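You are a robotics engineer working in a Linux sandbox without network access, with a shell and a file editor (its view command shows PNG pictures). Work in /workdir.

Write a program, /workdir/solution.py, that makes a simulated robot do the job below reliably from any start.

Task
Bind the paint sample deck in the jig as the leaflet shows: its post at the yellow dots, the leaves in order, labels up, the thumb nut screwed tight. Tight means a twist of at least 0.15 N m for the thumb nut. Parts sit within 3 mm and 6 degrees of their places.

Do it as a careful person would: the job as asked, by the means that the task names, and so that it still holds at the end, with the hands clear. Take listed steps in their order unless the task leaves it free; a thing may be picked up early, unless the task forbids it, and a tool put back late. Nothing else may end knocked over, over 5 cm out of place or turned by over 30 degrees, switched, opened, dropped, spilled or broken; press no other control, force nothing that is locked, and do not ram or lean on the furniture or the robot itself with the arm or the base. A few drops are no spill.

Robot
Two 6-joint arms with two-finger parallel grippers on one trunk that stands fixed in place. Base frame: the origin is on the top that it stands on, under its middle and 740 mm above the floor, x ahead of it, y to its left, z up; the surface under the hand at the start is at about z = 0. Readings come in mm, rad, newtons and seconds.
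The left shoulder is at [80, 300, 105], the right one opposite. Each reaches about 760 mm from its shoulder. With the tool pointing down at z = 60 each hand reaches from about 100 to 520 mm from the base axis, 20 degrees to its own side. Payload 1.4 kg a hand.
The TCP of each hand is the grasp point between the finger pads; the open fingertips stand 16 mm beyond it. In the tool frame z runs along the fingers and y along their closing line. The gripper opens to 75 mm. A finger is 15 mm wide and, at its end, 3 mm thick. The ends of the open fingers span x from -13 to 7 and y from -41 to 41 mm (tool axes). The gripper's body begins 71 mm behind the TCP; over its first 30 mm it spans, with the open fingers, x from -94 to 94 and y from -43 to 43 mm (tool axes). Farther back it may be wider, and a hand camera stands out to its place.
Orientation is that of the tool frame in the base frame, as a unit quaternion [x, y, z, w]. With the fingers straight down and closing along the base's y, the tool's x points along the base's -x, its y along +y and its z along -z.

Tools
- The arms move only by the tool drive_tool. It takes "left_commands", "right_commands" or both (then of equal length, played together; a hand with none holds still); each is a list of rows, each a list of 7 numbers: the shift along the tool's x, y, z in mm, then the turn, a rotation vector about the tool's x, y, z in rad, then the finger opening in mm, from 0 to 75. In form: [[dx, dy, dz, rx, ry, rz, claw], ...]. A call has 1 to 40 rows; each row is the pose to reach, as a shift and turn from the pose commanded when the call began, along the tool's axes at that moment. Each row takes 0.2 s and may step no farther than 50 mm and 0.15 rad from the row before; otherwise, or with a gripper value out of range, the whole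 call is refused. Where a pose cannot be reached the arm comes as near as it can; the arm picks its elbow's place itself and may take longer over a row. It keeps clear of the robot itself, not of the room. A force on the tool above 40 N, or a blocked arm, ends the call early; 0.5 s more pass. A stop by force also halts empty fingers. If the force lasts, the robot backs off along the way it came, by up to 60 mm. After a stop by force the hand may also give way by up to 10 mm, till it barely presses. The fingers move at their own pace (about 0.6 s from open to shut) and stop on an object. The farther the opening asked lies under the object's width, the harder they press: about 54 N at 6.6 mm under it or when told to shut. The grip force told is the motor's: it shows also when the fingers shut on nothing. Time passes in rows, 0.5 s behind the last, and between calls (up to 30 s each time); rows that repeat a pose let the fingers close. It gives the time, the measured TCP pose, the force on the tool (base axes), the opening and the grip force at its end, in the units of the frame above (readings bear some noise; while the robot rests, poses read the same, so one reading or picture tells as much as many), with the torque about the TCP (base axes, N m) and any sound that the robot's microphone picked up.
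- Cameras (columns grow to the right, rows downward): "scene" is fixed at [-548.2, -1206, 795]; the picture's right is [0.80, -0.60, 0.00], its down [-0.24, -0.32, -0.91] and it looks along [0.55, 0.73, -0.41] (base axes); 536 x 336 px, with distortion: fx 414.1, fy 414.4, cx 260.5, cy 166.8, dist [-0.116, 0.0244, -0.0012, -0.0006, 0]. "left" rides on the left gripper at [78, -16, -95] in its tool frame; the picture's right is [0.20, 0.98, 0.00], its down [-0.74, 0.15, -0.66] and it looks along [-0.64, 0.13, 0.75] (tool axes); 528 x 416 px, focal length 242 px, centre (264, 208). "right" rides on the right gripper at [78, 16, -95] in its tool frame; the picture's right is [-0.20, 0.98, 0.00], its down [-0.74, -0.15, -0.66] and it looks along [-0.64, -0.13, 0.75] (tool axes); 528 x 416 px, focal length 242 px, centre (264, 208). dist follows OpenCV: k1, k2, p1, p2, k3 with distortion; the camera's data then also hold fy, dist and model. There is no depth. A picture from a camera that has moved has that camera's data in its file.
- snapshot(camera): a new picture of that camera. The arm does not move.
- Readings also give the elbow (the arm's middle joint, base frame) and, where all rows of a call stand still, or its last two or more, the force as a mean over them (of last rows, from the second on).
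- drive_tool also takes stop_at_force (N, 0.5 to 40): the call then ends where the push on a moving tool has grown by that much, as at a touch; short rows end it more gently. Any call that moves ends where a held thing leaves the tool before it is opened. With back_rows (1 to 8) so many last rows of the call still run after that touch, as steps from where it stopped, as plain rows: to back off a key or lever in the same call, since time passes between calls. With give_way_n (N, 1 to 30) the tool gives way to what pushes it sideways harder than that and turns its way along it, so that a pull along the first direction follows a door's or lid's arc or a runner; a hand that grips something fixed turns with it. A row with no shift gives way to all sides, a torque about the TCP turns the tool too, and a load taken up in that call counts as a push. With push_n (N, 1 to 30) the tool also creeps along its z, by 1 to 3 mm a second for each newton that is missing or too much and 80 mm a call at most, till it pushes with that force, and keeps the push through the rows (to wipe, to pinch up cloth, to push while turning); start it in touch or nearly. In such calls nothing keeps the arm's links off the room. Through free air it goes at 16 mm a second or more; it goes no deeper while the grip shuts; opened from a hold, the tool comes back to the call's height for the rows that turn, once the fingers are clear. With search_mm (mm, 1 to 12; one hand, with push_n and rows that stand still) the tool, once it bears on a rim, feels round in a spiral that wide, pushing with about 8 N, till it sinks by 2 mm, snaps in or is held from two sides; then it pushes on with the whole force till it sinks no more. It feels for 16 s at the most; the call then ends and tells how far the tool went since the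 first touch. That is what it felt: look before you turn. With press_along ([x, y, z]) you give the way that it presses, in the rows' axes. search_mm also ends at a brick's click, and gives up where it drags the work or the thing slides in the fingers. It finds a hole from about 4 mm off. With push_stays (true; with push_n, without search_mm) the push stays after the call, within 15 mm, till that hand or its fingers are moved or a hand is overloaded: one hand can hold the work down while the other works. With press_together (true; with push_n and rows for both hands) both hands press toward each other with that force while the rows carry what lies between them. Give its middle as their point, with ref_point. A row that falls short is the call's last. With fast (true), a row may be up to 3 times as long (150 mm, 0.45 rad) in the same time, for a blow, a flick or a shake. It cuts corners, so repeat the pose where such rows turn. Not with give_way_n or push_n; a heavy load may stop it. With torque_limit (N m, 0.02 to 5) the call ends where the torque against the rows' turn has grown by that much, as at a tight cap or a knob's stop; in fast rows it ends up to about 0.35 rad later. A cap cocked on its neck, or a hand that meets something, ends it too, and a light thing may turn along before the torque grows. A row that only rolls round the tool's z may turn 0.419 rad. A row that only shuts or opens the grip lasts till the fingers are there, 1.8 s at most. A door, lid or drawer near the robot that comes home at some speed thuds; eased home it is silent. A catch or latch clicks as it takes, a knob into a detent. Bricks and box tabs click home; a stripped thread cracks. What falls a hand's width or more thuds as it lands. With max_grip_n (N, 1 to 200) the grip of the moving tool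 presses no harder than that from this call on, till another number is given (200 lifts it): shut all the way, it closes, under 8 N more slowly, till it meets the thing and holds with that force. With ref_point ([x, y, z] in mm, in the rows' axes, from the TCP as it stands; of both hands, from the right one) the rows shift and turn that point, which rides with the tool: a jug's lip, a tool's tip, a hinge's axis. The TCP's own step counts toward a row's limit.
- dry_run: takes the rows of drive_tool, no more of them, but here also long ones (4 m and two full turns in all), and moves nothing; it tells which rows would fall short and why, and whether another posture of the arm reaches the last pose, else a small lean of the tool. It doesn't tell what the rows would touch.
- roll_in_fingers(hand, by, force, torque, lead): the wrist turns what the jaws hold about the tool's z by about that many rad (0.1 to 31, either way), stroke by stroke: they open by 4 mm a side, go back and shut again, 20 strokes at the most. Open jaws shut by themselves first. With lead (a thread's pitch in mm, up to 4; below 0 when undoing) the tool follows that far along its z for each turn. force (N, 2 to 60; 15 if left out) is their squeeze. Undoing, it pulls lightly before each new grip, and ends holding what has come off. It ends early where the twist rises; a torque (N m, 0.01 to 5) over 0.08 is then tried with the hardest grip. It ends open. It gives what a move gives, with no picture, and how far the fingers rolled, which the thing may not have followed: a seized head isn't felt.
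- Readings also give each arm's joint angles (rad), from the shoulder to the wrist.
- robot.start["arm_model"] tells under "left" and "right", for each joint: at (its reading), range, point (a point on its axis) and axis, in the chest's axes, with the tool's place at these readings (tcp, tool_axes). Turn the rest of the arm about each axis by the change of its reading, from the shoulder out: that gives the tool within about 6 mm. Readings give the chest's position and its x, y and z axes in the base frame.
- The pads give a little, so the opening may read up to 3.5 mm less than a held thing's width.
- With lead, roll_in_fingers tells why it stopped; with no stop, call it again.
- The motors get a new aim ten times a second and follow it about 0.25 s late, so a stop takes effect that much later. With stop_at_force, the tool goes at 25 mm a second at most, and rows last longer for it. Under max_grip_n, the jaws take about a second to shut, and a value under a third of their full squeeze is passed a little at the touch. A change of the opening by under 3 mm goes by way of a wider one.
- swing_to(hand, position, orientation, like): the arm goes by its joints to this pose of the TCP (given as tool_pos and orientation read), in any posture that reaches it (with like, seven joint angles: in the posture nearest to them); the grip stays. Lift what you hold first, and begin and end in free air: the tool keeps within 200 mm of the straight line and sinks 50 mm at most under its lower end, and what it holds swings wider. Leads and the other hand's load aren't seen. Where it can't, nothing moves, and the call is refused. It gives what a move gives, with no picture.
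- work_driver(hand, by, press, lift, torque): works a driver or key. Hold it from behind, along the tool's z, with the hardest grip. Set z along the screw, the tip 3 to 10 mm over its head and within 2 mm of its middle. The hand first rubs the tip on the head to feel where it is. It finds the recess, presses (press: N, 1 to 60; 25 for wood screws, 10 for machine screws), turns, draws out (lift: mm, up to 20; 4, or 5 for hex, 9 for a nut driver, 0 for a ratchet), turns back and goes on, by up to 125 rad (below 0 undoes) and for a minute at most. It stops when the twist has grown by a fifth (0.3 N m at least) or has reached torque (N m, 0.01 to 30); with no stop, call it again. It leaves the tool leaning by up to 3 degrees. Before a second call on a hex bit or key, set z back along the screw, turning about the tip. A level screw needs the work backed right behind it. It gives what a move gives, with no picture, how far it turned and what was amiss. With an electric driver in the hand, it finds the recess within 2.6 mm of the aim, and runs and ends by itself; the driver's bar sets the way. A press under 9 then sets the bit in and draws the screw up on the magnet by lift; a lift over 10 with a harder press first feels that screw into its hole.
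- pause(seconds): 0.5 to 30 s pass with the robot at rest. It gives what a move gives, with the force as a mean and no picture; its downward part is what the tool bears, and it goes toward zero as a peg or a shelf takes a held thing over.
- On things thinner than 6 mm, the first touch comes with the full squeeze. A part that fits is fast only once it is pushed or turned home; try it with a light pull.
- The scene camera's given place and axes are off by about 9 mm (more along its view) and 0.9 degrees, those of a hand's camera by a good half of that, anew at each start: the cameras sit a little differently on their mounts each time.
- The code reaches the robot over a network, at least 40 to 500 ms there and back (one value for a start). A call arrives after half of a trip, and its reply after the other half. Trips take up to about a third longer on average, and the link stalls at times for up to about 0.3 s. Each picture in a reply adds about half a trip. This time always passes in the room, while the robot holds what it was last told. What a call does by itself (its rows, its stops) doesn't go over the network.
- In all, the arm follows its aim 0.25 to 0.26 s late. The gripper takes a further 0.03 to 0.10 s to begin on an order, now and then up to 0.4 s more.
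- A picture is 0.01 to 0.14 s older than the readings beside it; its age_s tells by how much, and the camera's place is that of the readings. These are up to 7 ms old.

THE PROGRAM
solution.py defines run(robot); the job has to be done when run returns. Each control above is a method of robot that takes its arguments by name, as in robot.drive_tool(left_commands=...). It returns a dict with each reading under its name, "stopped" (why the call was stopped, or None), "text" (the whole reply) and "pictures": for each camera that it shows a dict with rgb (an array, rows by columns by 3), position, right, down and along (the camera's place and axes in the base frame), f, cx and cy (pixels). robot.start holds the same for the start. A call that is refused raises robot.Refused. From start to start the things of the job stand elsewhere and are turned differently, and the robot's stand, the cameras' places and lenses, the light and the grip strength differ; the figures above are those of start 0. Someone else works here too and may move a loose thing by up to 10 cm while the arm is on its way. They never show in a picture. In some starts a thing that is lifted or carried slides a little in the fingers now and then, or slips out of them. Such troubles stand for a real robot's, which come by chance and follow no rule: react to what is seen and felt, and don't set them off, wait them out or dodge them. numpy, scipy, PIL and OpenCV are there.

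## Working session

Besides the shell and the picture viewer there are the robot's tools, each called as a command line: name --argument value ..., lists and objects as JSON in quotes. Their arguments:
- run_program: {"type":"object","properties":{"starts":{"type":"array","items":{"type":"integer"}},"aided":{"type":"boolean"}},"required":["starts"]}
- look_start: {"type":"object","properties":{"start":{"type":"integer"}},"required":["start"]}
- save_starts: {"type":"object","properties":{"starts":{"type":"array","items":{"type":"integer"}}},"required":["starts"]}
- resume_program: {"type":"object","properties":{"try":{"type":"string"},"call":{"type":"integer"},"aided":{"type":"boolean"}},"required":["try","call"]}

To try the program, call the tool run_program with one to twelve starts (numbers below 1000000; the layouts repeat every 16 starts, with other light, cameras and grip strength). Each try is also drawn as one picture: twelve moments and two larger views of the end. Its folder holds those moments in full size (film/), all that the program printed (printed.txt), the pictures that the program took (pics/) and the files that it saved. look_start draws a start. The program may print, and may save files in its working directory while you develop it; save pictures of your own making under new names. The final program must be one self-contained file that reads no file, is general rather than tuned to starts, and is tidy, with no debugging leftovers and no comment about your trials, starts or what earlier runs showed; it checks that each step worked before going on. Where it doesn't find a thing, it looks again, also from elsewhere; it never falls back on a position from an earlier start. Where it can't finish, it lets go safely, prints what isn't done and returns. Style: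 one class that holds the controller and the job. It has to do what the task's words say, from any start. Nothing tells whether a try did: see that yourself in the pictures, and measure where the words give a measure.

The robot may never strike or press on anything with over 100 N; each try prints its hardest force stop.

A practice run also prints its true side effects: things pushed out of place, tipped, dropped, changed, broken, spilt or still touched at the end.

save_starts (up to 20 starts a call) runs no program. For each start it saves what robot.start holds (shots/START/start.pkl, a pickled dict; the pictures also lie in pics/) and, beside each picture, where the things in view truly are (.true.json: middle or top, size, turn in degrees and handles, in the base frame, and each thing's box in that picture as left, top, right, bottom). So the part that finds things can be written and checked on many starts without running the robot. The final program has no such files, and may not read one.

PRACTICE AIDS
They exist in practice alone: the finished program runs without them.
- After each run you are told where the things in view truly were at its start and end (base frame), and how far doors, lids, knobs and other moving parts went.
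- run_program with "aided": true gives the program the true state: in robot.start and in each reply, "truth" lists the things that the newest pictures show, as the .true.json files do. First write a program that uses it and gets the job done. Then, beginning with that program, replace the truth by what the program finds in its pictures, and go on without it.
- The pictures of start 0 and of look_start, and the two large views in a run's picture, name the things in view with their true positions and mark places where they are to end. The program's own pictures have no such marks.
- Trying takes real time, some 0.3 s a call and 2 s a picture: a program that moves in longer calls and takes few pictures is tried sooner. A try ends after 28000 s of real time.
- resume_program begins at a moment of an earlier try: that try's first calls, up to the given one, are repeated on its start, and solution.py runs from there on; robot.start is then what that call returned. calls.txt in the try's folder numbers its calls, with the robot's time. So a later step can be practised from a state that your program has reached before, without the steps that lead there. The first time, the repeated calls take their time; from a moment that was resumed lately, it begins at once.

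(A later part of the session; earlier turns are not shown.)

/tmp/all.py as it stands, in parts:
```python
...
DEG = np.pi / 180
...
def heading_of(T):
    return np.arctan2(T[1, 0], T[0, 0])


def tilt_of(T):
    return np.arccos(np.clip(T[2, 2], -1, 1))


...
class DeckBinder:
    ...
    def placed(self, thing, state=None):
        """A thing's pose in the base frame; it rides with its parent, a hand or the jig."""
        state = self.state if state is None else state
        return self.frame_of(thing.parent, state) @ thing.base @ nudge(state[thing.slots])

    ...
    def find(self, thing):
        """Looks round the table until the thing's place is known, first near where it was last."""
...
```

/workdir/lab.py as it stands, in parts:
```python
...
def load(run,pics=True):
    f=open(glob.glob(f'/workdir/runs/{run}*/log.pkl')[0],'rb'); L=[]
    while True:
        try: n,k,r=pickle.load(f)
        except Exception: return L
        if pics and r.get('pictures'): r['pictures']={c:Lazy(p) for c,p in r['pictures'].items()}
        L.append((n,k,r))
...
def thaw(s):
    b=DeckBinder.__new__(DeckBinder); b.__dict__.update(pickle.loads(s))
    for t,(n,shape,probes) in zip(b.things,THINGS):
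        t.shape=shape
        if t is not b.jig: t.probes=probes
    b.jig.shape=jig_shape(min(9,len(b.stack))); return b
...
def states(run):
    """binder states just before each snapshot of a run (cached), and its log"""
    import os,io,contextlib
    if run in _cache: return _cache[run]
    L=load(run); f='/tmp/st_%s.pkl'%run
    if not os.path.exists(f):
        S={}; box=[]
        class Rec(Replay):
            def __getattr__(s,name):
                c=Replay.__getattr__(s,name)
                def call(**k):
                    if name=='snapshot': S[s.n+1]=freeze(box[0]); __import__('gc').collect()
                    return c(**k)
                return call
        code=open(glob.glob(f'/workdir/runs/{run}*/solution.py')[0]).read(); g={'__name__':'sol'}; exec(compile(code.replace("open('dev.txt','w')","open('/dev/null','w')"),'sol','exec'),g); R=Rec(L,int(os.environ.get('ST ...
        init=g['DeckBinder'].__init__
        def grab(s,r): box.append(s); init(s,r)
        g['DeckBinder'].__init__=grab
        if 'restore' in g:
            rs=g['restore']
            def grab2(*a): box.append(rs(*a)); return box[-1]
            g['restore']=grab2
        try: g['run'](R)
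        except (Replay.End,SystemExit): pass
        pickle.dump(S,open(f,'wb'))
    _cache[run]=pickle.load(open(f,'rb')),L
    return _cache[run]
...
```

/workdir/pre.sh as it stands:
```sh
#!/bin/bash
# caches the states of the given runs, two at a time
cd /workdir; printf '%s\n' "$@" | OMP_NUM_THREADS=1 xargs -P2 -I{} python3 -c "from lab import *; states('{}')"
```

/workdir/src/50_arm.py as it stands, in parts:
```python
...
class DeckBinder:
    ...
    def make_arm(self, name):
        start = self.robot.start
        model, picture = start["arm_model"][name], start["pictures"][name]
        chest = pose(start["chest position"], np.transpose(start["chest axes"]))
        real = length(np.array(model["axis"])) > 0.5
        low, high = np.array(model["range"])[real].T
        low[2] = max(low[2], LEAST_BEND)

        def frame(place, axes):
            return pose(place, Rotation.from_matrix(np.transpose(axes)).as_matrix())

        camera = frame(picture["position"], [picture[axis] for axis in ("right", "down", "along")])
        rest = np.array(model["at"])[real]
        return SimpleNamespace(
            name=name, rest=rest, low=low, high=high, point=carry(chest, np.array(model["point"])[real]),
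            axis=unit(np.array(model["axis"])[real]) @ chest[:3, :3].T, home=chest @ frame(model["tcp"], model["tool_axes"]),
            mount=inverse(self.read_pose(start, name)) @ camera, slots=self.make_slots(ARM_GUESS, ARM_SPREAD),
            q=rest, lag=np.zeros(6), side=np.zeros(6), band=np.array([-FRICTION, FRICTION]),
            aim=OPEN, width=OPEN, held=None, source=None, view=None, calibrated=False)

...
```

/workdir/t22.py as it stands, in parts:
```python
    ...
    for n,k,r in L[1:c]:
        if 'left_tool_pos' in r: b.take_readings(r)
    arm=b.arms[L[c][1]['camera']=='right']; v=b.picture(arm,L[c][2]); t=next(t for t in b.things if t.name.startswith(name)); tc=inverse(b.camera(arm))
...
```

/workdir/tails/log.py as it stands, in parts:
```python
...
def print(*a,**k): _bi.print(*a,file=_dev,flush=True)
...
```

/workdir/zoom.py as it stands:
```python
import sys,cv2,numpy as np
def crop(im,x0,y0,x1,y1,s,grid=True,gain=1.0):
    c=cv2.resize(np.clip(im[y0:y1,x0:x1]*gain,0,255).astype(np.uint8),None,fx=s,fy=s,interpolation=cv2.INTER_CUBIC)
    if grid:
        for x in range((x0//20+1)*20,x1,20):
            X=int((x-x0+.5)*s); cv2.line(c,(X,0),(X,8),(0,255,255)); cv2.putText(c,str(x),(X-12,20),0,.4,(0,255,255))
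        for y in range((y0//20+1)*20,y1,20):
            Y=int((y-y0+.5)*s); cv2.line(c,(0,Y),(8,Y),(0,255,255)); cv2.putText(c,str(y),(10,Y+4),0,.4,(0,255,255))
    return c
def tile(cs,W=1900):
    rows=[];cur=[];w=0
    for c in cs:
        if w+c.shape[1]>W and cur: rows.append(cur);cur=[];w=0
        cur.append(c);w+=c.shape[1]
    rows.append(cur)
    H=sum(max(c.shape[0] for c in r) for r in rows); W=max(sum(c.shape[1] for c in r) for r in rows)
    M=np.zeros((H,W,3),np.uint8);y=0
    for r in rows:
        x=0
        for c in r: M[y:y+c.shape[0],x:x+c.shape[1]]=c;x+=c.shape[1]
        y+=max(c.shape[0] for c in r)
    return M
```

```bash
cd /workdir; cat > ovw.sh <<'E'
#!/bin/bash
for r in "$@"; do for d in runs/$r*; do echo "=== $d"; grep -E "^[a-zA-Z]|Trouble|MISS|STOP|REFUSED|REGAINED|EXCESS|stage" $d/dev.txt | uniq -c | cut -c6-150 | awk '/ call [0-9]+ t /{printf "%s %s | ", $2, $(NF-4); next} {print}' | head -${N:-40}; echo; done; done
E
chmod +x ovw.sh; ./ovw.sh 023
```

```text
=== runs/023_start320
back 0 |  1   EXCESS 11 [ 581. -275.   63.] [389.  48. 117.]
purple 37 | blue 59 | teal 83 | 20 Trouble: the teal leaf is out of reach.
 1 Not done: teal leaf, green leaf, yellow leaf, orange leaf, red leaf, front cover, washer, thumb nut
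END 84 | 
=== runs/023_start324
back 0 |  1   EXCESS 5 [ 182. -383.   68.] [390.  45. 121.]
purple 47 |  1   #56 STOP drive_tool stopped in row 4 (left hand): the held thing left the tool; the commanded pose is now the measured one
 1 Trouble: the purple leaf slipped out of the fingers.
blue 83 | teal 113 | green 140 | yellow 166 | orange 197 | red 220 |  1   MISS [-0.05 -0.01  0.04]
 1   MISS [ 0.14  0.03 -0.1 ]
 1   MISS [-1.14 -0.23  0.82]
front 274 | washer 297 | thumb 320 |  1 Trouble: the thumb nut didn't come between the fingers.
 1 Trouble: the thumb nut isn't to be seen.
 1   #489 STOP drive_tool stopped in row 17 (left hand): the torque grew by the amount asked; the commanded pose is now the measured one
 1 The deck is bound and the thumb nut is tight.
END 502 | 
=== runs/023_start327
back 0 |  2   MISS [0. 0. 0.]
purple 62 |  1   stage [241.75 -59.75  13.38] -179.9419438063407
 1   MISS [ 0.99  0.19 -0.98]
 1   MISS [ 1.33  0.25 -1.35]
 1   MISS [ 1.19  0.23 -1.2 ]
 1   MISS [ 1.35  0.26 -1.37]
 1 Trouble: the purple leaf won't go in.
 1   MISS [ 0.01  0.   -0.01]
 1   MISS [ 0.33  0.07 -0.45]
 1   MISS [-0.3  -0.07  0.39]
 1   MISS [-1.97 -0.48  2.73]
 1 Trouble: the purple leaf won't go in.
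 1   stage [277.67 -60.09   9.05] -179.9122290243616
 1 Trouble: the purple leaf wasn't to be seen in the fingers.
 1   MISS [ 0.22 -0.03 -0.16]
 1 Trouble: the purple leaf isn't to be seen in the jig.
 1   stage [241.26 -59.95  14.31] 179.68369463650933
 1 Trouble: the purple leaf isn't where it was.
 1   stage [240.94 -60.13  17.65] -179.95289250711062
 1   stage [258.29 -60.02  17.95] -179.8372544997211
 1   stage [259.86 -60.08  17.34] 179.86865229987964
 1 Not done: purple leaf, blue leaf, teal leaf, green leaf, yellow leaf, orange leaf, red leaf, front cover, washer, thumb nut
 1   stage [204.24 -58.88  18.65] 179.5625921029653
END 318 | 
=== runs/023_start329
back 0 | purple 28 | blue 53 | teal 78 | green 100 | yellow 125 | orange 150 |  1   MISS [-3.17 -0.41  2.31]
 1   MISS [-0.68 -0.11  0.53]
red 190 | front 215 | washer 239 |  1   stage [256.65 -44.26  11.81] -127.57924437583567
 1   MISS [ 0.75  0.59 -0.77]
thumb 286 |  1 Trouble: the thumb nut isn't to be seen.
 1 Trouble: the thumb nut didn't come between the fingers.
 1 Trouble: the thumb nut has shifted in the fingers.
 1   stage [258.26 -43.51  16.65] -127.57924437583567
 1   MISS [-0.11 -1.51  1.24]
 1   MISS [ 0.1   1.5  -1.26]
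 1   #555 STOP drive_tool stopped in row 14 (left hand): the torque grew by the amount asked; the commanded pose is now the measured one
 1 The deck is bound and the thumb nut is tight.
END 568 | 
=== runs/023_start331
back 0 | purple 57 |  1   REGAINED [  3.   1. -20.   0. -34.  -1.]
 1 Trouble: the purple leaf has shifted in the fingers.
 1   stage [256.49 -53.25  20.61] -164.9034533303508
 1   #72 STOP drive_tool stopped in row 7 (left hand): the held thing left the tool; the commanded pose is now the measured one
 1 Trouble: the purple leaf slipped out of the fingers.
blue 101 | teal 135 | green 159 |  1 Trouble: the green leaf isn't where it was.
yellow 187 |  1   stage [263.34 -40.92  18.61] -16.64661965998388
orange 237 | red 267 |  1 Trouble: the red leaf isn't where it was.
front 296 |  1   #311 STOP drive_tool stopped in row 12 (right hand): the held thing left the tool; the commanded pose is now the measured one
 1 Trouble: the front cover slipped out of the fingers.
washer 343 | thumb 390 |  1   MISS [ 0.06  0.94 -0.78]
 1   #592 STOP drive_tool stopped in row 17 (left hand): the torque grew by the amount asked; the commanded pose is now the measured one
 1 The deck is bound and the thumb nut is tight.
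END 603 | 
=== runs/023_start335
back 0 |  1 Trouble: the back cover didn't come between the fingers.
 1 Trouble: the back cover isn't to be seen.
 1 Trouble: the back cover didn't come between the fingers.
 1 Trouble: the back cover isn't to be seen.
 4 Trouble: the back cover didn't come between the fingers.
 7 REFUSED swing_to it found no way there; nothing moved
 1 Trouble: the back cover didn't come between the fingers.
 3 REFUSED swing_to it found no way there; nothing moved
 1 Trouble: the back cover didn't come between the fingers.
 1 REFUSED swing_to it found no way there; nothing moved
 1 Trouble: the back cover didn't come between the fingers.
 1 Not done: back cover, purple leaf, blue leaf, teal leaf, green leaf, yellow leaf, orange leaf, red leaf, front cover, washer, thumb nut
END 257 | 
```

```bash
cd /workdir && cat runs/023_start320/dev.txt | uniq -c | cut -c7-170 | tail -32; echo; head -75 runs/023_start327/dev.txt | cut -c1-170; (timeout 500 ./pre.sh 023_start320 023_start327 023_start335 023_start329 023_start331 023_start324 > /dev/null 2>&1 &)
```

```text
1 Trouble: the teal leaf is out of reach.
1    at 83
1 Trouble: the teal leaf is out of reach.
1    at 83
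1 Trouble: the teal leaf is out of reach.
1    at 83
1 Trouble: the teal leaf is out of reach.
1    at 83
1 Trouble: the teal leaf is out of reach.
1    at 83
1 Trouble: the teal leaf is out of reach.
1    at 83
1 Trouble: the teal leaf is out of reach.
1    at 83
1 Trouble: the teal leaf is out of reach.
1    at 83
1 Trouble: the teal leaf is out of reach.
1    at 83
1 Trouble: the teal leaf is out of reach.
1    at 83
1 Trouble: the teal leaf is out of reach.
1    at 83
1 Trouble: the teal leaf is out of reach.
1    at 83
1 Trouble: the teal leaf is out of reach.
1    at 83
1 Trouble: the teal leaf is out of reach.
1    at 83
1 Trouble: the teal leaf is out of reach.
1    at 83
1 Not done: teal leaf, green leaf, yellow leaf, orange leaf, red leaf, front cover, washer, thumb nut
1 END call 84 t 148 cpu 16

back cover call 0 t 0 cpu 0
  dry right hand would fall short: row 2 (row 2: the arm would meet the robot's body; short by 33.0 mm and
  dry right hand would fall short: row 2 (row 2: the arm would meet the robot's body; short by 39.0 mm and
  dry right hand would fall short: row 2 (row 2: the arm would meet the robot's body; short by 34.0 mm and
  plan right 18 15 [ 117.82 -105.87    4.07] 1 [57.  0. 20.] 19.0
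    22 lifted 206/92/76 349/90/89 - [-233.2 -214.2    5.2] [  -0.7    0.4 -101.1] [117.0, -107.0, 49.0] 169.0
  grip [ 0.6 -0.   0.4  0.3  0.4  0.1] 5.1 in hand [ 1.8 -0.   2.5  0.2  0.3 -0.3] 0.92
    24 aside 206/87/91 367/85/94 - [10.2 46.7 51. ] [  1.7  -3.1 -10.1] [290.0, 107.0, 96.0] -100.0
    26 over 206/93/96 320/82/99 - [-0.1  1.  37.2] [-0.5  0.3 -0.3] [279.0, 52.0, 85.0] -90.0
    28 low 185/84/90 339/85/97 - [-1.7 -0.6  7.1] [-0.3  0.3  0.1] [278.0, 50.0, 55.0] -90.0
    30 aim 187/81/93 333/86/98 - [0.4 0.6 6.2] [-0.2 -0.2  0.2] [280.0, 51.0, 54.0] -90.0
        miss [ 0.2 -0.2]
    33 sunk 180/85/90 351/86/99 - [-0.9 -1.1 -1.3] [0.2 1.3 0. ] [279.0, 50.0, 48.0] -90.0
  MISS [0. 0. 0.]
    35 up 185/93/89 340/85/98 - [-0.7 -0.8  2.4] [0.6 0.8 0. ] [279.0, 50.0, 50.0] -90.0
    38 aim 185/92/93 341/85/99 - [-1.  -0.   2.8] [0.9 0.8 0.6] [279.0, 50.0, 51.0] -89.0
        miss [ 0.1 -0.5]
    41 sunk 180/93/93 349/87/99 - [-1.3 -1.1 -0.8] [0.1 1.2 0. ] [279.0, 50.0, 48.0] -90.0
  MISS [0. 0. 0.]
    43 up 185/95/91 342/83/99 - [-1.3 -1.1  2.4] [ 0.6  0.8 -0.2] [279.0, 50.0, 50.0] -90.0
    50 aim 187/95/94 335/85/99 - [1.9 0.9 3.1] [ 1.  -0.5  0.4] [281.0, 51.0, 50.0] -90.0
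        miss [1.  0.4]
    53 aim 187/88/94 343/84/99 - [0.9 0.5 2.7] [ 0.9 -0.3  0.2] [280.0, 50.0, 50.0] -90.0
        miss [0.1 0.1]
    56 sunk 174/90/95 353/87/98 - [ 1.3 -0.2 -1.8] [0.  0.  0.2] [281.0, 50.0, 46.0] -90.0
    59 done 224/83/90 411/87/79 - [ 1.5 -0.8  1.9] [-1.2 -0.2  0. ] [281.0, 50.0, 46.0] -90.0
  plan right 100 10 [283.09  48.51  31.28] 1 [57.  0. 20.] 19.0
purple leaf call 62 t 74 cpu 9
  plan left 0 10 [280.95 312.44  19.5 ] 6 [18.  0. -5.] 19.0
    72 lifted 159/52/67 - - [-117.4  260.6   19.1] [   0.7    0.9 -178.3] [247.0, 310.0, 49.0] -89.0
  grip [-0.3 -0.3  1.   0.   0.1 -0.2] 45.4 in hand [-0.8  0.2  0.8  0.  -0.3 -0.3] 0.52
  dry left hand would fall short: row 1, 2 (row 1: the arm would meet the other arm; short by 224.0 mm and
  stage [241.75 -59.75  13.38] -179.9419438063407
  dry left hand would fall short: row 1, 2 (row 1: joint 6 at its end (1 is at the shoulder); short by 6.0
  plan left 180 0 [259.   -58.05  13.31] 0 [18.  0. -5.] 19.0
    90 lifted 125/60/84 169/89/94 - [-133.5 -106.7   -1.3] [  1.   -1.3 178.9] [228.0, -57.0, 29.0] -91.0
  grip [-0.8 -0.4 -2.1 -0.1  0.1  0.2] 45.1 in hand [ 0.7  0.2 -2.4 -0.4  0.4 -0.2] 0.6
    93 aside 125/58/73 145/88/95 89/84/100 [-0.8 57.6 21.3] [ 0.1 -0.1 -0.9] [312.0, 108.0, 87.0] 90.0
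    95 over 126/62/70 77/96/100 - [1.9 1.2 7.7] [0.  0.2 0.3] [315.0, 52.0, 75.0] 91.0
    98 aim 126/58/70 68/97/100 - [ 0.4 -0.3  4.8] [0.1 0.6 0.1] [314.0, 50.0, 72.0] 91.0
        miss [-0.1  0.2]
    100 sunk 122/54/70 83/95/100 - [-0.3 -0.1  0.6] [ 0.8 -2.7  0. ] [313.0, 51.0, 65.0] 91.0
  MISS [ 0.99  0.19 -0.98]
    102 up 125/59/70 82/96/100 - [ 0.7 -0.7 11.1] [-0.3 -4.7  0.1] [314.0, 50.0, 75.0] 91.0
    105 aim 122/63/70 96/98/100 - [ 0.5 -1.4  4.2] [-0.3 -0.7  0.2] [314.0, 49.0, 69.0] 91.0
        miss [ 0.5 -0.3]
    107 sunk 121/66/60 88/100/100 - [-0.1 -1.4  0.9] [ 0.1 -0.3 -0.1] [314.0, 50.0, 65.0] 91.0
  MISS [ 1.33  0.25 -1.35]
    109 up 122/58/68 80/98/100 - [ 1.2 -2.  13.4] [-1.4 -2.5  0.2] [315.0, 49.0, 77.0] 91.0
    118 aim 123/57/67 76/98/100 - [-1.4  0.8  3.8] [-0.8 -1.8  0. ] [312.0, 52.0, 67.0] 91.0
        miss [-0.5  0.1]
    120 sunk 122/61/63 86/94/100 - [-1.1  0.5  0.8] [-0.6 -1.7 -0.1] [312.0, 51.0, 65.0] 91.0
  MISS [ 1.19  0.23 -1.2 ]
    122 up 123/56/65 74/94/100 - [-0.  -0.4 12.8] [-1.8 -3.3  0. ] [314.0, 50.0, 76.0] 91.0
    126 aim 122/63/66 84/94/100 - [-1.6 -1.   5.7] [-0.6 -1.   0.1] [312.0, 50.0, 69.0] 91.0
        miss [ 0.3 -0.2]
    128 sunk 122/65/58 87/95/100 - [-1.6 -1.2  1. ] [ 0.1 -0.6 -0.2] [312.0, 50.0, 64.0] 91.0
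  MISS [ 1.35  0.26 -1.37]
    130 up 124/58/69 91/97/100 - [-0.9 -1.1 11.6] [-0.9 -3.8  0.2] [312.0, 49.0, 75.0] 91.0
Trouble: the purple leaf won't go in.
   at 130
    132 aside 129/64/71 160/88/89 88/81/100 [ 1.3 61.2 19.3] [ 0.2 -2.5  0.2] [314.0, 112.0, 84.0] 91.0
    134 over 129/63/65 77/97/100 - [ 1.7  2.7 12.3] [ 0.  -0.3  0.2] [315.0, 53.0, 79.0] 91.0
    139 aim 130/66/65 74/94/99 - [ 0.7 -0.4  5.5] [ 0.8  0.3 -0.1] [314.0, 50.0, 73.0] 90.0
        miss [0.1 0.1]
    141 sunk 129/64/65 116/98/100 - [ 0.8 -0.6 -0.4] [ 1.4  0.6 -0.3] [313.0, 50.0, 66.0] 90.0
  MISS [ 0.01  0.   -0.01]
    143 up 129/68/66 83/100/100 - [ 2.  -1.6 11.2] [ 0.  -1.2 -0.2] [315.0, 49.0, 77.0] 90.0
    148 aim 129/66/65 106/98/100 - [ 1.6 -0.7  6. ] [ 0.  -0.1 -0.1] [314.0, 50.0, 72.0] 91.0
        miss [0.3 0.3]
    150 sunk 127/63/66 113/98/100 - [ 1.7 -0.7  0.1] [ 0.8  1.5 -0.1] [314.0, 50.0, 66.0] 91.0
  MISS [ 0.33  0.07 -0.45]
    152 up 128/66/67 83/97/100 - [ 3.  -2.  12.7] [-0.7 -0.2 -0.1] [316.0, 49.0, 79.0] 91.0
    156 aim 130/63/66 96/93/100 - [-0.1  1.4  4. ] [-0.1 -1.6  0. ] [312.0, 52.0, 69.0] 91.0
        miss [-0.1  0.6]
```

```bash
cd /workdir && cat runs/023_start335/dev.txt | uniq -c | cut -c7-170 | head -60
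```

```text
1 back cover call 0 t 0 cpu 0
1   dry left hand would fall short: row 1, 2 (row 1: joint 6 at its end (1 is at the shoulder); short by 262
1   plan left 160 10 [ 108.28 -145.48    7.54] 9 [57.  0. 20.] 19.0
1   width 0.0 [ -3.51   0.61 -25.87  -2.44   0.56   0.34]
1 Trouble: the back cover didn't come between the fingers.
1    at 27
1 Trouble: the back cover isn't to be seen.
1    at 49
1   dry left hand would fall short: row 1, 2 (row 1: joint 6 at its end (1 is at the shoulder); short by 345
1   plan left 160 10 [ 108.57 -144.67    7.41] 9 [57.  0. 20.] 19.0
1   width 0.0 [ -0.77   1.48 -27.16  -2.11   0.69  -0.09]
1 Trouble: the back cover didn't come between the fingers.
1    at 72
1 Trouble: the back cover isn't to be seen.
1    at 94
1   dry left hand would fall short: row 1, 2 (row 1: joint 6 at its end (1 is at the shoulder); short by 345
1   plan left 160 10 [ 108.67 -144.42    7.32] 9 [57.  0. 20.] 19.0
1   width 0.0 [ -0.8    1.29 -24.43  -3.15   1.16   0.29]
1 Trouble: the back cover didn't come between the fingers.
1    at 115
1   dry right hand would fall short: row 1, 2 (row 1: the arm would meet the other arm; short by 65.0 mm and
1   plan right 76 5 [ 118.98 -121.28    3.45] 1 [57.  0. 20.] 19.0
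1   width 0.0 [ -33.36 -139.67 -126.17   23.62   -7.64   -9.56]
1 Trouble: the back cover didn't come between the fingers.
1    at 140
1   dry right hand would fall short: row 1, 2 (row 1: the arm would meet the other arm; short by 74.0 mm and
1   plan right 116 10 [ 119.52 -121.51    3.69] 0 [57.  0. 20.] 19.0
1   width 0.0 [  30.56 -130.35 -132.05   25.12   -0.06   10.01]
1 Trouble: the back cover didn't come between the fingers.
1    at 165
1   dry right hand would fall short: row 1, 2 (row 1: the arm would meet the other arm; short by 78.0 mm and
1   plan right 76 10 [ 119.18 -121.56    3.52] 1 [57.  0. 20.] 19.0
1   width 0.0 [ -15.23  -88.69 -105.52    3.16    0.47  -14.18]
1 Trouble: the back cover didn't come between the fingers.
1    at 190
1   dry right hand would fall short: row 1, 2 (row 1: the arm would meet the other arm; short by 82.0 mm and
1   plan right 116 10 [ 119.14 -121.02    2.87] 1 [57.  0. 20.] 19.0
7 REFUSED swing_to it found no way there; nothing moved
1   width 0.0 [  42.81  -82.98 -117.46    5.05    0.42   14.09]
1 Trouble: the back cover didn't come between the fingers.
1    at 208
1   dry right hand would fall short: row 1, 2 (row 1: the arm would meet the other arm; short by 96.0 mm and
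1   plan right -4 10 [ 120.34 -122.1     4.34] 2 [57.  0. 20.] 19.0
3 REFUSED swing_to it found no way there; nothing moved
1   width 0.0 [-77.61 -20.61 -67.82 -22.32   9.36 -73.16]
1 Trouble: the back cover didn't come between the fingers.
1    at 230
1   dry right hand would fall short: row 1, 2 (row 1: the arm would meet the other arm; short by 114.0 mm an
1   plan right 76 10 [ 119.18 -120.95    2.48] 1 [57.  0. 20.] 19.0
1 REFUSED swing_to it found no way there; nothing moved
1   width 0.0 [ -12.39 -105.38 -108.62   -3.67    1.33  -21.37]
1 Trouble: the back cover didn't come between the fingers.
1    at 254
1 Not done: back cover, purple leaf, blue leaf, teal leaf, green leaf, yellow leaf, orange leaf, red leaf, front cover, washer, thumb nut
1 END call 257 t 316 cpu 36
```

```bash
cd /workdir && sleep 100; cat > t25.py <<'E'
from lab import *
run=sys.argv[1]; S,L=states(run); cs=sorted(S)
for c in cs[1:int(sys.argv[2])]:
    b=thaw(S[c]); print(c,' '.join('%s(%d,%d,%d|%d,t%d)'%(t.name[:3],*b.placed(t)[:3,3],heading_of(b.placed(t))/DEG,tilt_of(b.placed(t))/DEG) for t in b.things if t.base is not None and (len(sys.argv)<4 or t.name[:3] in sys.argv[3])))
E
timeout 100 python3 t25.py 023_start320 3; timeout 100 python3 t25.py 023_start327 7;  timeout 100 python3 t22.py 023_start320:2:teal 023_start327:2:purple; timeout 100 python3 - <<'E'
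import sys; sys.path.insert(0,'/workdir')
from lab import *
L=load('023_start335',False)
for c in range(12,28):
    n,k,r=L[c]; print(c,n,r.get('left_tool_pos'),r.get('text','')[:260].replace('\n',' ') if n!='snapshot' else '')
E
```

```text
4 jig(326,50,0|-1,t0) pur(283,295,22|8,t0) tea(283,454,-10|7,t15) gre(303,160,21|8,t0) ora(273,362,21|8,t0) red(293,228,21|8,t0)
7 jig(331,51,0|0,t0) bac(595,-219,3|-100,t0) pur(282,295,22|9,t0) blu(385,-212,20|-90,t0) tea(279,454,-10|9,t15) gre(305,160,21|9,t0) yel(520,-212,21|-90,t0) ora(272,362,21|9,t0) red(294,227,21|9,t0) fro(317,-212,20|-90,t0)
4 jig(283,47,0|0,t0) pur(282,310,19|-178,t5) gre(251,172,22|1,t1) red(250,240,22|1,t2)
6 jig(283,49,0|0,t0) pur(283,312,19|-178,t5) blu(333,-218,21|-87,t0) gre(251,174,22|1,t1) yel(468,-213,21|-87,t0) red(250,242,22|1,t2)
8 jig(283,49,0|0,t0) pur(281,311,19|-178,t5) blu(334,-218,22|-87,t0) gre(251,174,22|1,t1) yel(469,-212,22|-87,t0) red(249,242,22|1,t2) fro(267,-221,22|-87,t2) was(194,-190,23|-25,t9) thu(169,-243,21|68,t9)
10 jig(283,49,0|0,t0) pur(281,311,19|-178,t5) blu(334,-218,22|-87,t0) gre(250,174,22|1,t1) yel(470,-212,22|-87,t0) red(249,242,22|1,t2) fro(267,-221,22|-87,t2) was(194,-190,23|-25,t9) thu(169,-243,21|68,t9)
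16 jig(283,49,0|0,t0) bac(117,-105,4|-101,t0) pur(281,312,19|-178,t5) blu(334,-218,21|-87,t0) gre(250,174,22|1,t1) yel(470,-212,21|-87,t0) red(248,242,22|1,t2) fro(267,-221,21|-87,t2) was(194,-189,21|-25,t10) thu(169,-243,21|68,t5)
18 jig(283,49,0|0,t0) bac(117,-104,5|-101,t0) pur(281,312,19|-178,t5) blu(334,-218,21|-87,t0) gre(250,174,22|1,t1) yel(470,-212,21|-87,t0) red(248,242,22|1,t2) fro(267,-221,21|-87,t2) was(194,-189,21|-25,t10) thu(169,-243,21|68,t5)
023_start320:2:teal
   [293. 459.  -7.] 9 17 206 0.67 0.59 0.86 0.2 [array([0.32, 0.43], dtype=float32), array([0.21, 0.26], dtype=float32), array([-0.01,  0.09], dtype=float32), array([-0.01,  0.09], dtype=float32)]
   [270. 436.  23.] 7 2 168 0.71 0.98 0.69 0.336 [array([0.37, 0.38], dtype=float32), array([0.23, 0.23], dtype=float32), array([0.04, 0.04], dtype=float32), array([0.04, 0.04], dtype=float32)]
   [295. 466. -17.] 8 28 205 0.77 0.55 0.86 0.238 [array([0.31, 0.43], dtype=float32), array([0.19, 0.26], dtype=float32), array([-0.01,  0.09], dtype=float32), array([-0.01,  0.09], dtype=float32)]
   [270. 436.  23.] 7 2 168 0.71 0.97 0.69 0.331 [array([0.37, 0.38], dtype=float32), array([0.23, 0.23], dtype=float32), array([0.04, 0.04], dtype=float32), array([0.04, 0.04], dtype=float32)]
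   [270. 435.  23.] 7 2 168 0.71 0.97 0.69 0.335 [array([0.36, 0.38], dtype=float32), array([0.23, 0.23], dtype=float32), array([0.04, 0.04], dtype=float32), array([0.04, 0.04], dtype=float32)]
   [270. 435.  23.] 7 2 168 0.71 0.97 0.69 0.33 [array([0.36, 0.38], dtype=float32), array([0.23, 0.23], dtype=float32), array([0.04, 0.04], dtype=float32), array([0.04, 0.04], dtype=float32)]
   [269. 433.  26.] 8 3 168 0.71 0.96 0.69 0.326 [array([0.36, 0.38], dtype=float32), array([0.23, 0.23], dtype=float32), array([0.04, 0.04], dtype=float32), array([0.04, 0.04], dtype=float32)]
   [270. 435.  23.] 7 2 168 0.71 0.97 0.69 0.33 [array([0.36, 0.38], dtype=float32), array([0.23, 0.23], dtype=float32), array([0.04, 0.04], dtype=float32), array([0.04, 0.04], dtype=float32)]
   [270. 436.  23.] 7 2 168 0.71 0.97 0.69 0.33 [array([0.36, 0.38], dtype=float32), array([0.23, 0.23], dtype=float32), array([0.04, 0.04], dtype=float32), array([0.04, 0.04], dtype=float32)]
False False
023_start327:2:purple
   [247. 308.  14.] 2 4 152 0.95 0.95 0.64 0.492 [array([0.37, 0.4 ], dtype=float32), array([0.24, 0.24], dtype=float32), array([0., 0.], dtype=float32), array([0., 0.], dtype=float32)]
   [279. 309.  14.] -178 5 226 0.58 0.71 0.94 0.19 [array([0.33, 0.45], dtype=float32), array([0.29, 0.29], dtype=float32), array([0.1, 0.1], dtype=float32), array([-0.05,  0.1 ], dtype=float32)]
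   [279. 309.  14.] -178 5 227 0.57 0.71 0.94 0.188 [array([0.33, 0.45], dtype=float32), array([0.29, 0.29], dtype=float32), array([0.1, 0.1], dtype=float32), array([-0.05,  0.1 ], dtype=float32)]
   [263. 308.  13.] 2 9 142 0.61 0.58 0.77 0.155 [array([0.28, 0.4 ], dtype=float32), array([0.27, 0.27], dtype=float32), array([-0.05,  0.05], dtype=float32), array([-0.05,  0.05], dtype=float32)]
   [225. 307.  15.] 2 4 95 0.69 0.81 0.52 0.231 [array([0.31, 0.32], dtype=float32), array([0.11, 0.2 ], dtype=float32), array([0., 0.], dtype=float32), array([0., 0.], dtype=float32)]
   [246. 308.  15.] -178 3 174 0.74 0.5 0.8 0.195 [array([0.35, 0.35], dtype=float32), array([0.24, 0.24], dtype=float32), array([-0.1,  0.1], dtype=float32), array([-0.1,  0.1], dtype=float32)]
   [279. 309.  14.] -178 5 225 0.58 0.71 0.94 0.192 [array([0.33, 0.45], dtype=float32), array([0.29, 0.29], dtype=float32), array([0.1, 0.1], dtype=float32), array([-0.05,  0.1 ], dtype=float32)]
   [279. 309.  14.] -178 6 226 0.58 0.71 0.94 0.191 [array([0.33, 0.45], dtype=float32), array([0.29, 0.29], dtype=float32), array([0.1, 0.1], dtype=float32), array([-0.05,  0.1 ], dtype=float32)]
   [278. 308.  15.] -178 3 177 0.5 0.71 0.94 0.14 [array([0.33, 0.45], dtype=float32), array([0.29, 0.29], dtype=float32), array([0.1, 0.1], dtype=float32), array([-0.05,  0.1 ], dtype=float32)]
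   [279. 309.  14.] -178 5 228 0.57 0.71 0.94 0.186 [array([0.33, 0.45], dtype=float32), array([0.29, 0.29], dtype=float32), array([0.1, 0.1], dtype=float32), array([-0.05,  0.1 ], dtype=float32)]
   [278. 308.  15.] -178 3 177 0.5 0.71 0.94 0.14 [array([0.33, 0.45], dtype=float32), array([0.29, 0.29], dtype=float32), array([0.1, 0.1], dtype=float32), array([-0.05,  0.1 ], dtype=float32)]
   [279. 309.  14.] -178 5 224 0.58 0.71 0.94 0.194 [array([0.33, 0.45], dtype=float32), array([0.29, 0.29], dtype=float32), array([0.1, 0.1], dtype=float32), array([-0.05,  0.1 ], dtype=float32)]
   [279. 309.  14.] -178 5 226 0.58 0.71 0.94 0.19 [array([0.33, 0.45], dtype=float32), array([0.29, 0.29], dtype=float32), array([0.1, 0.1], dtype=float32), array([-0.05,  0.1 ], dtype=float32)]
   [278. 308.  15.] -178 3 177 0.5 0.71 0.94 0.14 [array([0.33, 0.45], dtype=float32), array([0.29, 0.29], dtype=float32), array([0.1, 0.1], dtype=float32), array([-0.05,  0.1 ], dtype=float32)]
   [278. 308.  15.] -178 3 177 0.5 0.71 0.94 0.14 [array([0.33, 0.45], dtype=float32), array([0.29, 0.29], dtype=float32), array([0.1, 0.1], dtype=float32), array([-0.05,  0.1 ], dtype=float32)]
   [279. 309.  14.] -178 6 224 0.58 0.71 0.94 0.193 [array([0.33, 0.45], dtype=float32), array([0.29, 0.29], dtype=float32), array([0.1, 0.1], dtype=float32), array([-0.05,  0.1 ], dtype=float32)]
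   [278. 308.  15.] -178 3 177 0.5 0.71 0.94 0.14 [array([0.33, 0.45], dtype=float32), array([0.29, 0.29], dtype=float32), array([0.1, 0.1], dtype=float32), array([-0.05,  0.1 ], dtype=float32)]
   [279. 309.  14.] -178 5 225 0.58 0.71 0.94 0.192 [array([0.33, 0.45], dtype=float32), array([0.29, 0.29], dtype=float32), array([0.1, 0.1], dtype=float32), array([-0.05,  0.1 ], dtype=float32)]
   [263. 308.  13.] 2 9 142 0.61 0.58 0.77 0.159 [array([0.28, 0.4 ], dtype=float32), array([0.27, 0.27], dtype=float32), array([-0.05,  0.05], dtype=float32), array([-0.05,  0.05], dtype=float32)]
   [247. 308.  14.] 2 4 154 0.94 0.94 0.64 0.487 [array([0.37, 0.4 ], dtype=float32), array([0.24, 0.24], dtype=float32), array([0., 0.], dtype=float32), array([0., 0.], dtype=float32)]
   [225. 307.  15.] 2 4 95 0.69 0.81 0.52 0.23 [array([0.31, 0.32], dtype=float32), array([0.1, 0.2], dtype=float32), array([0., 0.], dtype=float32), array([0., 0.], dtype=float32)]
   [247. 308.  14.] 2 4 154 0.94 0.94 0.64 0.487 [array([0.37, 0.4 ], dtype=float32), array([0.24, 0.24], dtype=float32), array([0., 0.], dtype=float32), array([0., 0.], dtype=float32)]
   [247. 308.  14.] -178 5 175 0.73 0.49 0.8 0.187 [array([0.35, 0.35], dtype=float32), array([0.24, 0.24], dtype=float32), array([-0.1,  0.1], dtype=float32), array([-0.1,  0.1], dtype=float32)]
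   [278. 309.  14.] -178 4 226 0.58 0.71 0.94 0.191 [array([0.33, 0.45], dtype=float32), array([0.29, 0.29], dtype=float32), array([0.1, 0.1], dtype=float32), array([-0.05,  0.1 ], dtype=float32)]
   [247. 308.  14.] -178 5 175 0.73 0.49 0.8 0.187 [array([0.35, 0.35], dtype=float32), array([0.24, 0.24], dtype=float32), array([-0.1,  0.1], dtype=float32), array([-0.1,  0.1], dtype=float32)]
   [278. 309.  14.] -178 4 226 0.58 0.71 0.94 0.191 [array([0.33, 0.45], dtype=float32), array([0.29, 0.29], dtype=float32), array([0.1, 0.1], dtype=float32), array([-0.05,  0.1 ], dtype=float32)]
   [247. 308.  14.] -178 5 175 0.73 0.49 0.8 0.187 [array([0.35, 0.35], dtype=float32), array([0.24, 0.24], dtype=float32), array([-0.1,  0.1], dtype=float32), array([-0.1,  0.1], dtype=float32)]
   [278. 309.  14.] -178 4 226 0.58 0.71 0.94 0.191 [array([0.33, 0.45], dtype=float32), array([0.29, 0.29], dtype=float32), array([0.1, 0.1], dtype=float32), array([-0.05,  0.1 ], dtype=float32)]
False False
12 drive_tool [269.4, 250.7, 166.4] time_s: 21.4 left_tool_pos: [269.4, 250.7, 166.4] left_orientation: [0.13, 0.99, -0.006, 0.045] left_wrist_force: [3.1, -0.6, 1.4] left_wrist_torque: [-0.03, -0.06, 0.05] left_width: 75.0 left_gripper_force: 0.1 left_joint angles: [0.236, -0.119, 0.0, 1.761, 1
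13 drive_tool [223.8, -67.3, 117.6] time_s: 25.9 left_tool_pos: [223.8, -67.3, 117.6] left_orientation: [0.964, 0.264, -0.018, 0.023] left_wrist_force: [-2.7, 7.0, -3.5] left_wrist_torque: [-0.06, -0.04, 0.03] left_width: 25.3 left_gripper_force: 0.0 left_joint angles: [1.243, 0.506, 0.0, 1.21, 
14 drive_tool [72.9, -168.6, 101.3] time_s: 28.1 left_tool_pos: [72.9, -168.6, 101.3] left_orientation: [0.986, -0.164, -0.024, 0.018] left_wrist_force: [0.9, 7.6, -2.8] left_wrist_torque: [-0.05, -0.03, 0.02] left_width: 25.3 left_gripper_force: 0.1 left_joint angles: [1.614, 0.747, 0.0, 0.885,
15 snapshot None 
16 drive_tool [73.7, -168.2, 76.5] time_s: 29.7 left_tool_pos: [73.7, -168.2, 76.5] left_orientation: [0.985, -0.171, -0.017, 0.022] left_wrist_force: [0.2, -8.1, 3.1] left_wrist_torque: [0.0, 0.03, 0.01] left_width: 25.3 left_gripper_force: 0.0 left_joint angles: [1.618, 0.714, 0.0, 1.047, 1.3
17 snapshot None 
18 drive_tool [73.4, -168.0, 76.1] time_s: 31.0 left_tool_pos: [73.4, -168.0, 76.1] left_orientation: [0.985, -0.169, -0.018, 0.024] left_wrist_force: [0.3, -3.3, 1.5] left_wrist_torque: [0.04, 0.0, -0.02] left_width: 25.3 left_gripper_force: 0.0 left_joint angles: [1.616, 0.709, 0.0, 1.056, 1.
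19 drive_tool [74.6, -168.2, 75.6] time_s: 32.1 left_tool_pos: [74.6, -168.2, 75.6] left_orientation: [0.985, -0.168, -0.018, 0.024] left_wrist_force: [-0.9, -1.4, 2.7] left_wrist_torque: [-0.04, -0.03, 0.02] left_width: 25.3 left_gripper_force: 0.0 left_joint angles: [1.614, 0.709, 0.0, 1.058,
20 drive_tool [73.8, -168.1, 75.8] time_s: 33.1 left_tool_pos: [73.8, -168.1, 75.8] left_orientation: [0.985, -0.169, -0.018, 0.024] left_wrist_force: [-0.1, -4.5, 3.3] left_wrist_torque: [0.06, 0.0, 0.0] left_width: 25.3 left_gripper_force: 0.0 left_joint angles: [1.616, 0.709, 0.0, 1.058, 1.3
21 drive_tool [75.1, -168.1, 74.9] time_s: 34.5 left_tool_pos: [75.1, -168.1, 74.9] left_orientation: [0.985, -0.167, -0.017, 0.031] left_wrist_force: [0.0, -5.4, 7.5] left_wrist_torque: [-0.02, 0.03, 0.0] left_width: 25.3 left_gripper_force: 0.0 left_joint angles: [1.613, 0.693, 0.0, 1.087, 1.
22 swing_to [74.4, -167.9, 75.3] time_s: 35.3 left_tool_pos: [74.4, -167.9, 75.3] left_orientation: [0.985, -0.169, -0.017, 0.031] left_wrist_force: [-0.1, 4.8, -0.4] left_wrist_torque: [-0.09, 0.04, -0.05] left_width: 25.3 left_gripper_force: 0.0 left_joint angles: [1.616, 0.691, 0.0, 1.087,
23 drive_tool [70.9, -167.0, 73.0] time_s: 36.3 left_tool_pos: [70.9, -167.0, 73.0] left_orientation: [0.984, -0.17, -0.021, 0.048] left_wrist_force: [-0.7, -1.3, 8.8] left_wrist_torque: [-0.03, 0.05, -0.04] left_width: 25.3 left_gripper_force: 0.1 left_joint angles: [1.62, 0.648, 0.0, 1.173, 1
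24 drive_tool [71.0, -167.0, 72.7] time_s: 37.1 left_tool_pos: [71.0, -167.0, 72.7] left_orientation: [0.984, -0.17, -0.021, 0.048] left_wrist_force: [-0.6, 0.0, 8.1] left_wrist_torque: [-0.01, 0.11, -0.07] left_width: 25.3 left_gripper_force: 0.0 left_joint angles: [1.618, 0.648, 0.0, 1.173, 1
25 swing_to [70.7, -166.7, 74.4] time_s: 37.9 left_tool_pos: [70.7, -166.7, 74.4] left_orientation: [0.984, -0.17, -0.021, 0.049] left_wrist_force: [-0.8, 0.1, 2.0] left_wrist_torque: [-0.11, 0.02, -0.01] left_width: 25.3 left_gripper_force: 0.0 left_joint angles: [1.62, 0.644, 0.0, 1.173, 1.
26 drive_tool [69.8, -169.3, 74.9] time_s: 40.1 left_tool_pos: [69.8, -169.3, 74.9] left_orientation: [0.983, -0.172, -0.02, 0.055] left_wrist_force: [0.1, -2.6, 2.5] left_mean force: [0.05, -1.39, 0.93] left_wrist_torque: [-0.03, 0.03, -0.02] left_width: 0.0 left_gripper_force: 44.7 left_joint
27 drive_tool [70.8, -163.7, 74.5] time_s: 41.5 left_tool_pos: [70.8, -163.7, 74.5] left_orientation: [0.984, -0.171, -0.02, 0.044] left_wrist_force: [-0.1, -0.5, 1.1] left_mean force: [-0.01, 0.48, 1.58] left_wrist_torque: [0.01, 0.02, 0.01] left_width: 24.9 left_gripper_force: 0.0 left_joint 
```

View /workdir/v/a.png

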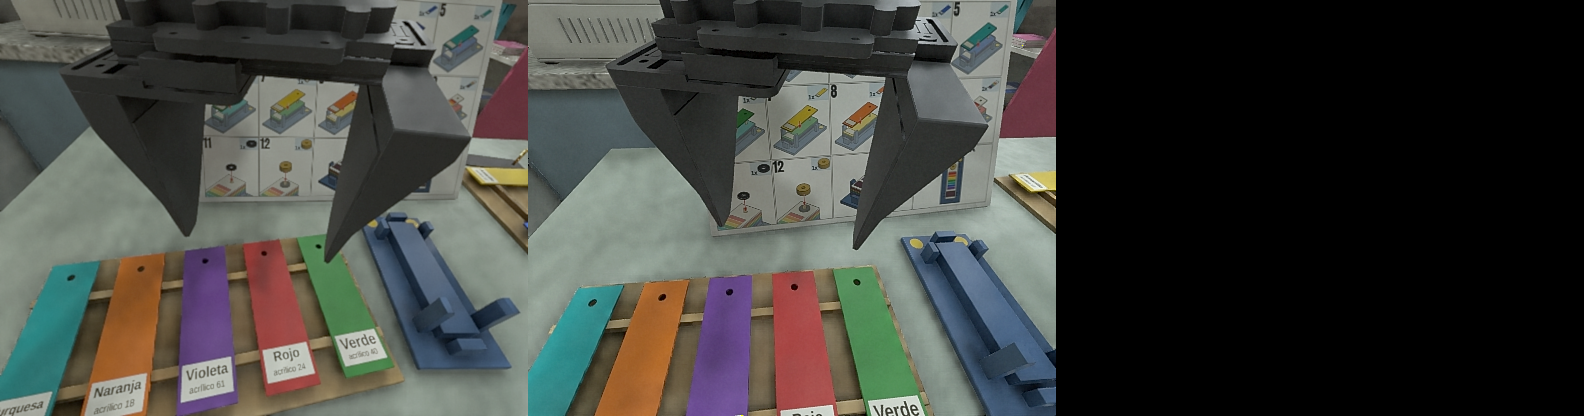

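```bash
cd /workdir && timeout 100 python3 - <<'E'
import sys,re; sys.path.insert(0,'/workdir')
from lab import *
L=load('023_start335',False)
for c,(n,k,r) in enumerate(L[:170]):
    t=r.get('text','')
    if n=='dry_run': print(c,'DRY',t[:420].replace('\n',' '))
    elif n=='drive_tool' and ('reach' in t or r['stopped']) and c<135:
        i=t.find('chest axes'); print(c,list(k)[0],len(k[list(k)[0]]),r[list(k)[0].split('_')[0]+'_tool_pos'],re.findall(r'[^\n]*reach[^\n]*',t)[:1],r['stopped'])
E
ls runs/023_start335/film | head -20; grep -h "plan" runs/008_start111/dev.txt | head -3
```

```text
11 DRY left hand would fall short: row 1, 2 (row 1: joint 6 at its end (1 is at the shoulder); short by 262.0 mm and 1.71 rad; no clear posture reaches the last pose from here)
21 left_commands 7 [75.1, -168.1, 74.9] ["left hand out of reach, approached as far as the arm can: row 4 (row 4: the arm would meet the robot's body; short by 5.0 mm and 0.0 rad)"] None
24 left_commands 2 [71.0, -167.0, 72.7] ["left hand out of reach, approached as far as the arm can: row 1 (row 1: the arm would meet the robot's body; short by 6.0 mm and 0.017 rad)"] None
32 left_commands 21 [96.2, -154.1, 121.9] ['left hand out of reach, approached as far as the arm can: row 4 (row 4: the arm would meet the other arm; short by 14.0 mm and 0.07 rad)'] None
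34 right_commands 6 [249.3, -109.4, 156.7] ['right hand out of reach, approached as far as the arm can: row 4 (row 4: the arm would meet the other arm; short by 6.0 mm and 0.017 rad)'] None
52 DRY left hand would fall short: row 1, 2 (row 1: joint 6 at its end (1 is at the shoulder); short by 345.0 mm and 1.431 rad; no clear posture reaches the last pose from here)
59 left_commands 2 [71.5, -169.0, 75.5] ["left hand out of reach, approached as far as the arm can: row 1 (row 1: the arm would meet the robot's body; short by 4.0 mm and 0.0 rad)"] None
61 left_commands 2 [72.1, -169.1, 75.5] ["left hand out of reach, approached as far as the arm can: row 1 (row 1: the arm would meet the robot's body; short by 5.0 mm and 0.0 rad)"] None
63 left_commands 2 [72.8, -169.1, 75.6] ["left hand out of reach, approached as far as the arm can: row 1 (row 1: the arm would meet the robot's body; short by 4.0 mm and 0.0 rad)"] None
65 left_commands 7 [73.0, -169.3, 74.5] ["left hand out of reach, approached as far as the arm can: row 3 (row 3: the arm would meet the robot's body; short by 6.0 mm and 0.0 rad)"] None
67 left_commands 2 [73.0, -169.0, 74.5] ["left hand out of reach, approached as far as the arm can: row 1 (row 1: the arm would meet the robot's body; short by 18.0 mm and 0.017 rad)"] None
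69 left_commands 2 [72.1, -169.0, 73.2] ["left hand out of reach, approached as far as the arm can: row 1 (row 1: the arm would meet the robot's body; short by 10.0 mm and 0.0 rad)"] None
77 left_commands 21 [92.4, -157.9, 122.9] ['left hand out of reach, approached as far as the arm can: row 4 (row 4: the arm would meet the other arm; short by 8.0 mm and 0.035 rad)'] None
79 right_commands 6 [248.0, -114.7, 155.5] ['right hand out of reach, approached as far as the arm can: row 4 (row 4: the arm would meet the other arm; short by 10.0 mm and 0.017 rad)'] None
97 DRY left hand would fall short: row 1, 2 (row 1: joint 6 at its end (1 is at the shoulder); short by 345.0 mm and 1.414 rad; no clear posture reaches the last pose from here)
105 left_commands 2 [72.3, -168.4, 75.4] ["left hand out of reach, approached as far as the arm can: row 1 (row 1: the arm would meet the robot's body; short by 6.0 mm and 0.0 rad)"] None
107 left_commands 2 [72.7, -168.9, 75.5] ["left hand out of reach, approached as far as the arm can: row 1 (row 1: the arm would meet the robot's body; short by 6.0 mm and 0.0 rad)"] None
109 left_commands 7 [73.4, -168.7, 74.6] ["left hand out of reach, approached as far as the arm can: row 2 (row 2: the arm would meet the robot's body; short by 4.0 mm and 0.0 rad)"] None
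111 left_commands 2 [74.1, -168.6, 73.3] ["left hand out of reach, approached as far as the arm can: row 1 (row 1: the arm would meet the robot's body; short by 9.0 mm and 0.0 rad)"] None
118 DRY right hand would fall short: row 1, 2 (row 1: the arm would meet the other arm; short by 65.0 mm and 0.244 rad; no clear posture reaches the last pose from here; it does with the tool turned by [-0.262, 0.454, 0.035] rad about the base axes)
119 left_commands 22 [85.0, -140.1, 97.6] ['left hand out of reach, approached as far as the arm can: row 7 (row 7: the arm would meet the other arm; short by 20.0 mm and 0.087 rad)'] None
121 right_commands 10 [195.6, -165.3, 148.0] ['right hand out of reach, approached as far as the arm can: row 4 (row 4: the arm would meet the other arm; short by 22.0 mm and 0.07 rad)'] None
124 right_commands 20 [205.7, -167.9, 153.0] ['right hand out of reach, approached as far as the arm can: row 2 (row 2: the arm would meet the other arm; short by 3.0 mm and 0.017 rad)'] None
127 right_commands 4 [211.4, -170.0, 156.9] ['right hand out of reach, approached as far as the arm can: row 1 (row 1: the arm would meet the other arm; short by 39.0 mm and 0.087 rad)'] None
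129 right_commands 5 [213.9, -171.7, 158.6] ['right hand out of reach, approached as far as the arm can: row 1 (row 1: the arm would meet the other arm; short by 27.0 mm and 0.087 rad)'] None
131 right_commands 5 [215.4, -172.8, 160.0] ['right hand out of reach, approached as far as the arm can: row 1 (row 1: the arm would meet the other arm; short by 30.0 mm and 0.105 rad)'] None
133 right_commands 40 [217.6, -173.3, 161.0] ['right hand out of reach, approached as far as the arm can: row 1 (row 1: the arm would meet the other arm; short by 3.0 mm and 0.017 rad)'] None
143 DRY right hand would fall short: row 1, 2 (row 1: the arm would meet the other arm; short by 74.0 mm and 0.192 rad; no clear posture reaches the last pose from here)
168 DRY right hand would fall short: row 1, 2 (row 1: the arm would meet the other arm; short by 78.0 mm and 0.279 rad; no clear posture reaches the last pose from here)
00_0s.png
01_18s.png
02_42s.png
03_64s.png
04_85s.png
05_104s.png
06_135s.png
07_161s.png
08_190s.png
09_224s.png
10_277s.png
11_316s.pnggrep: runs/008_start111/dev.txt: No such file or directory
```

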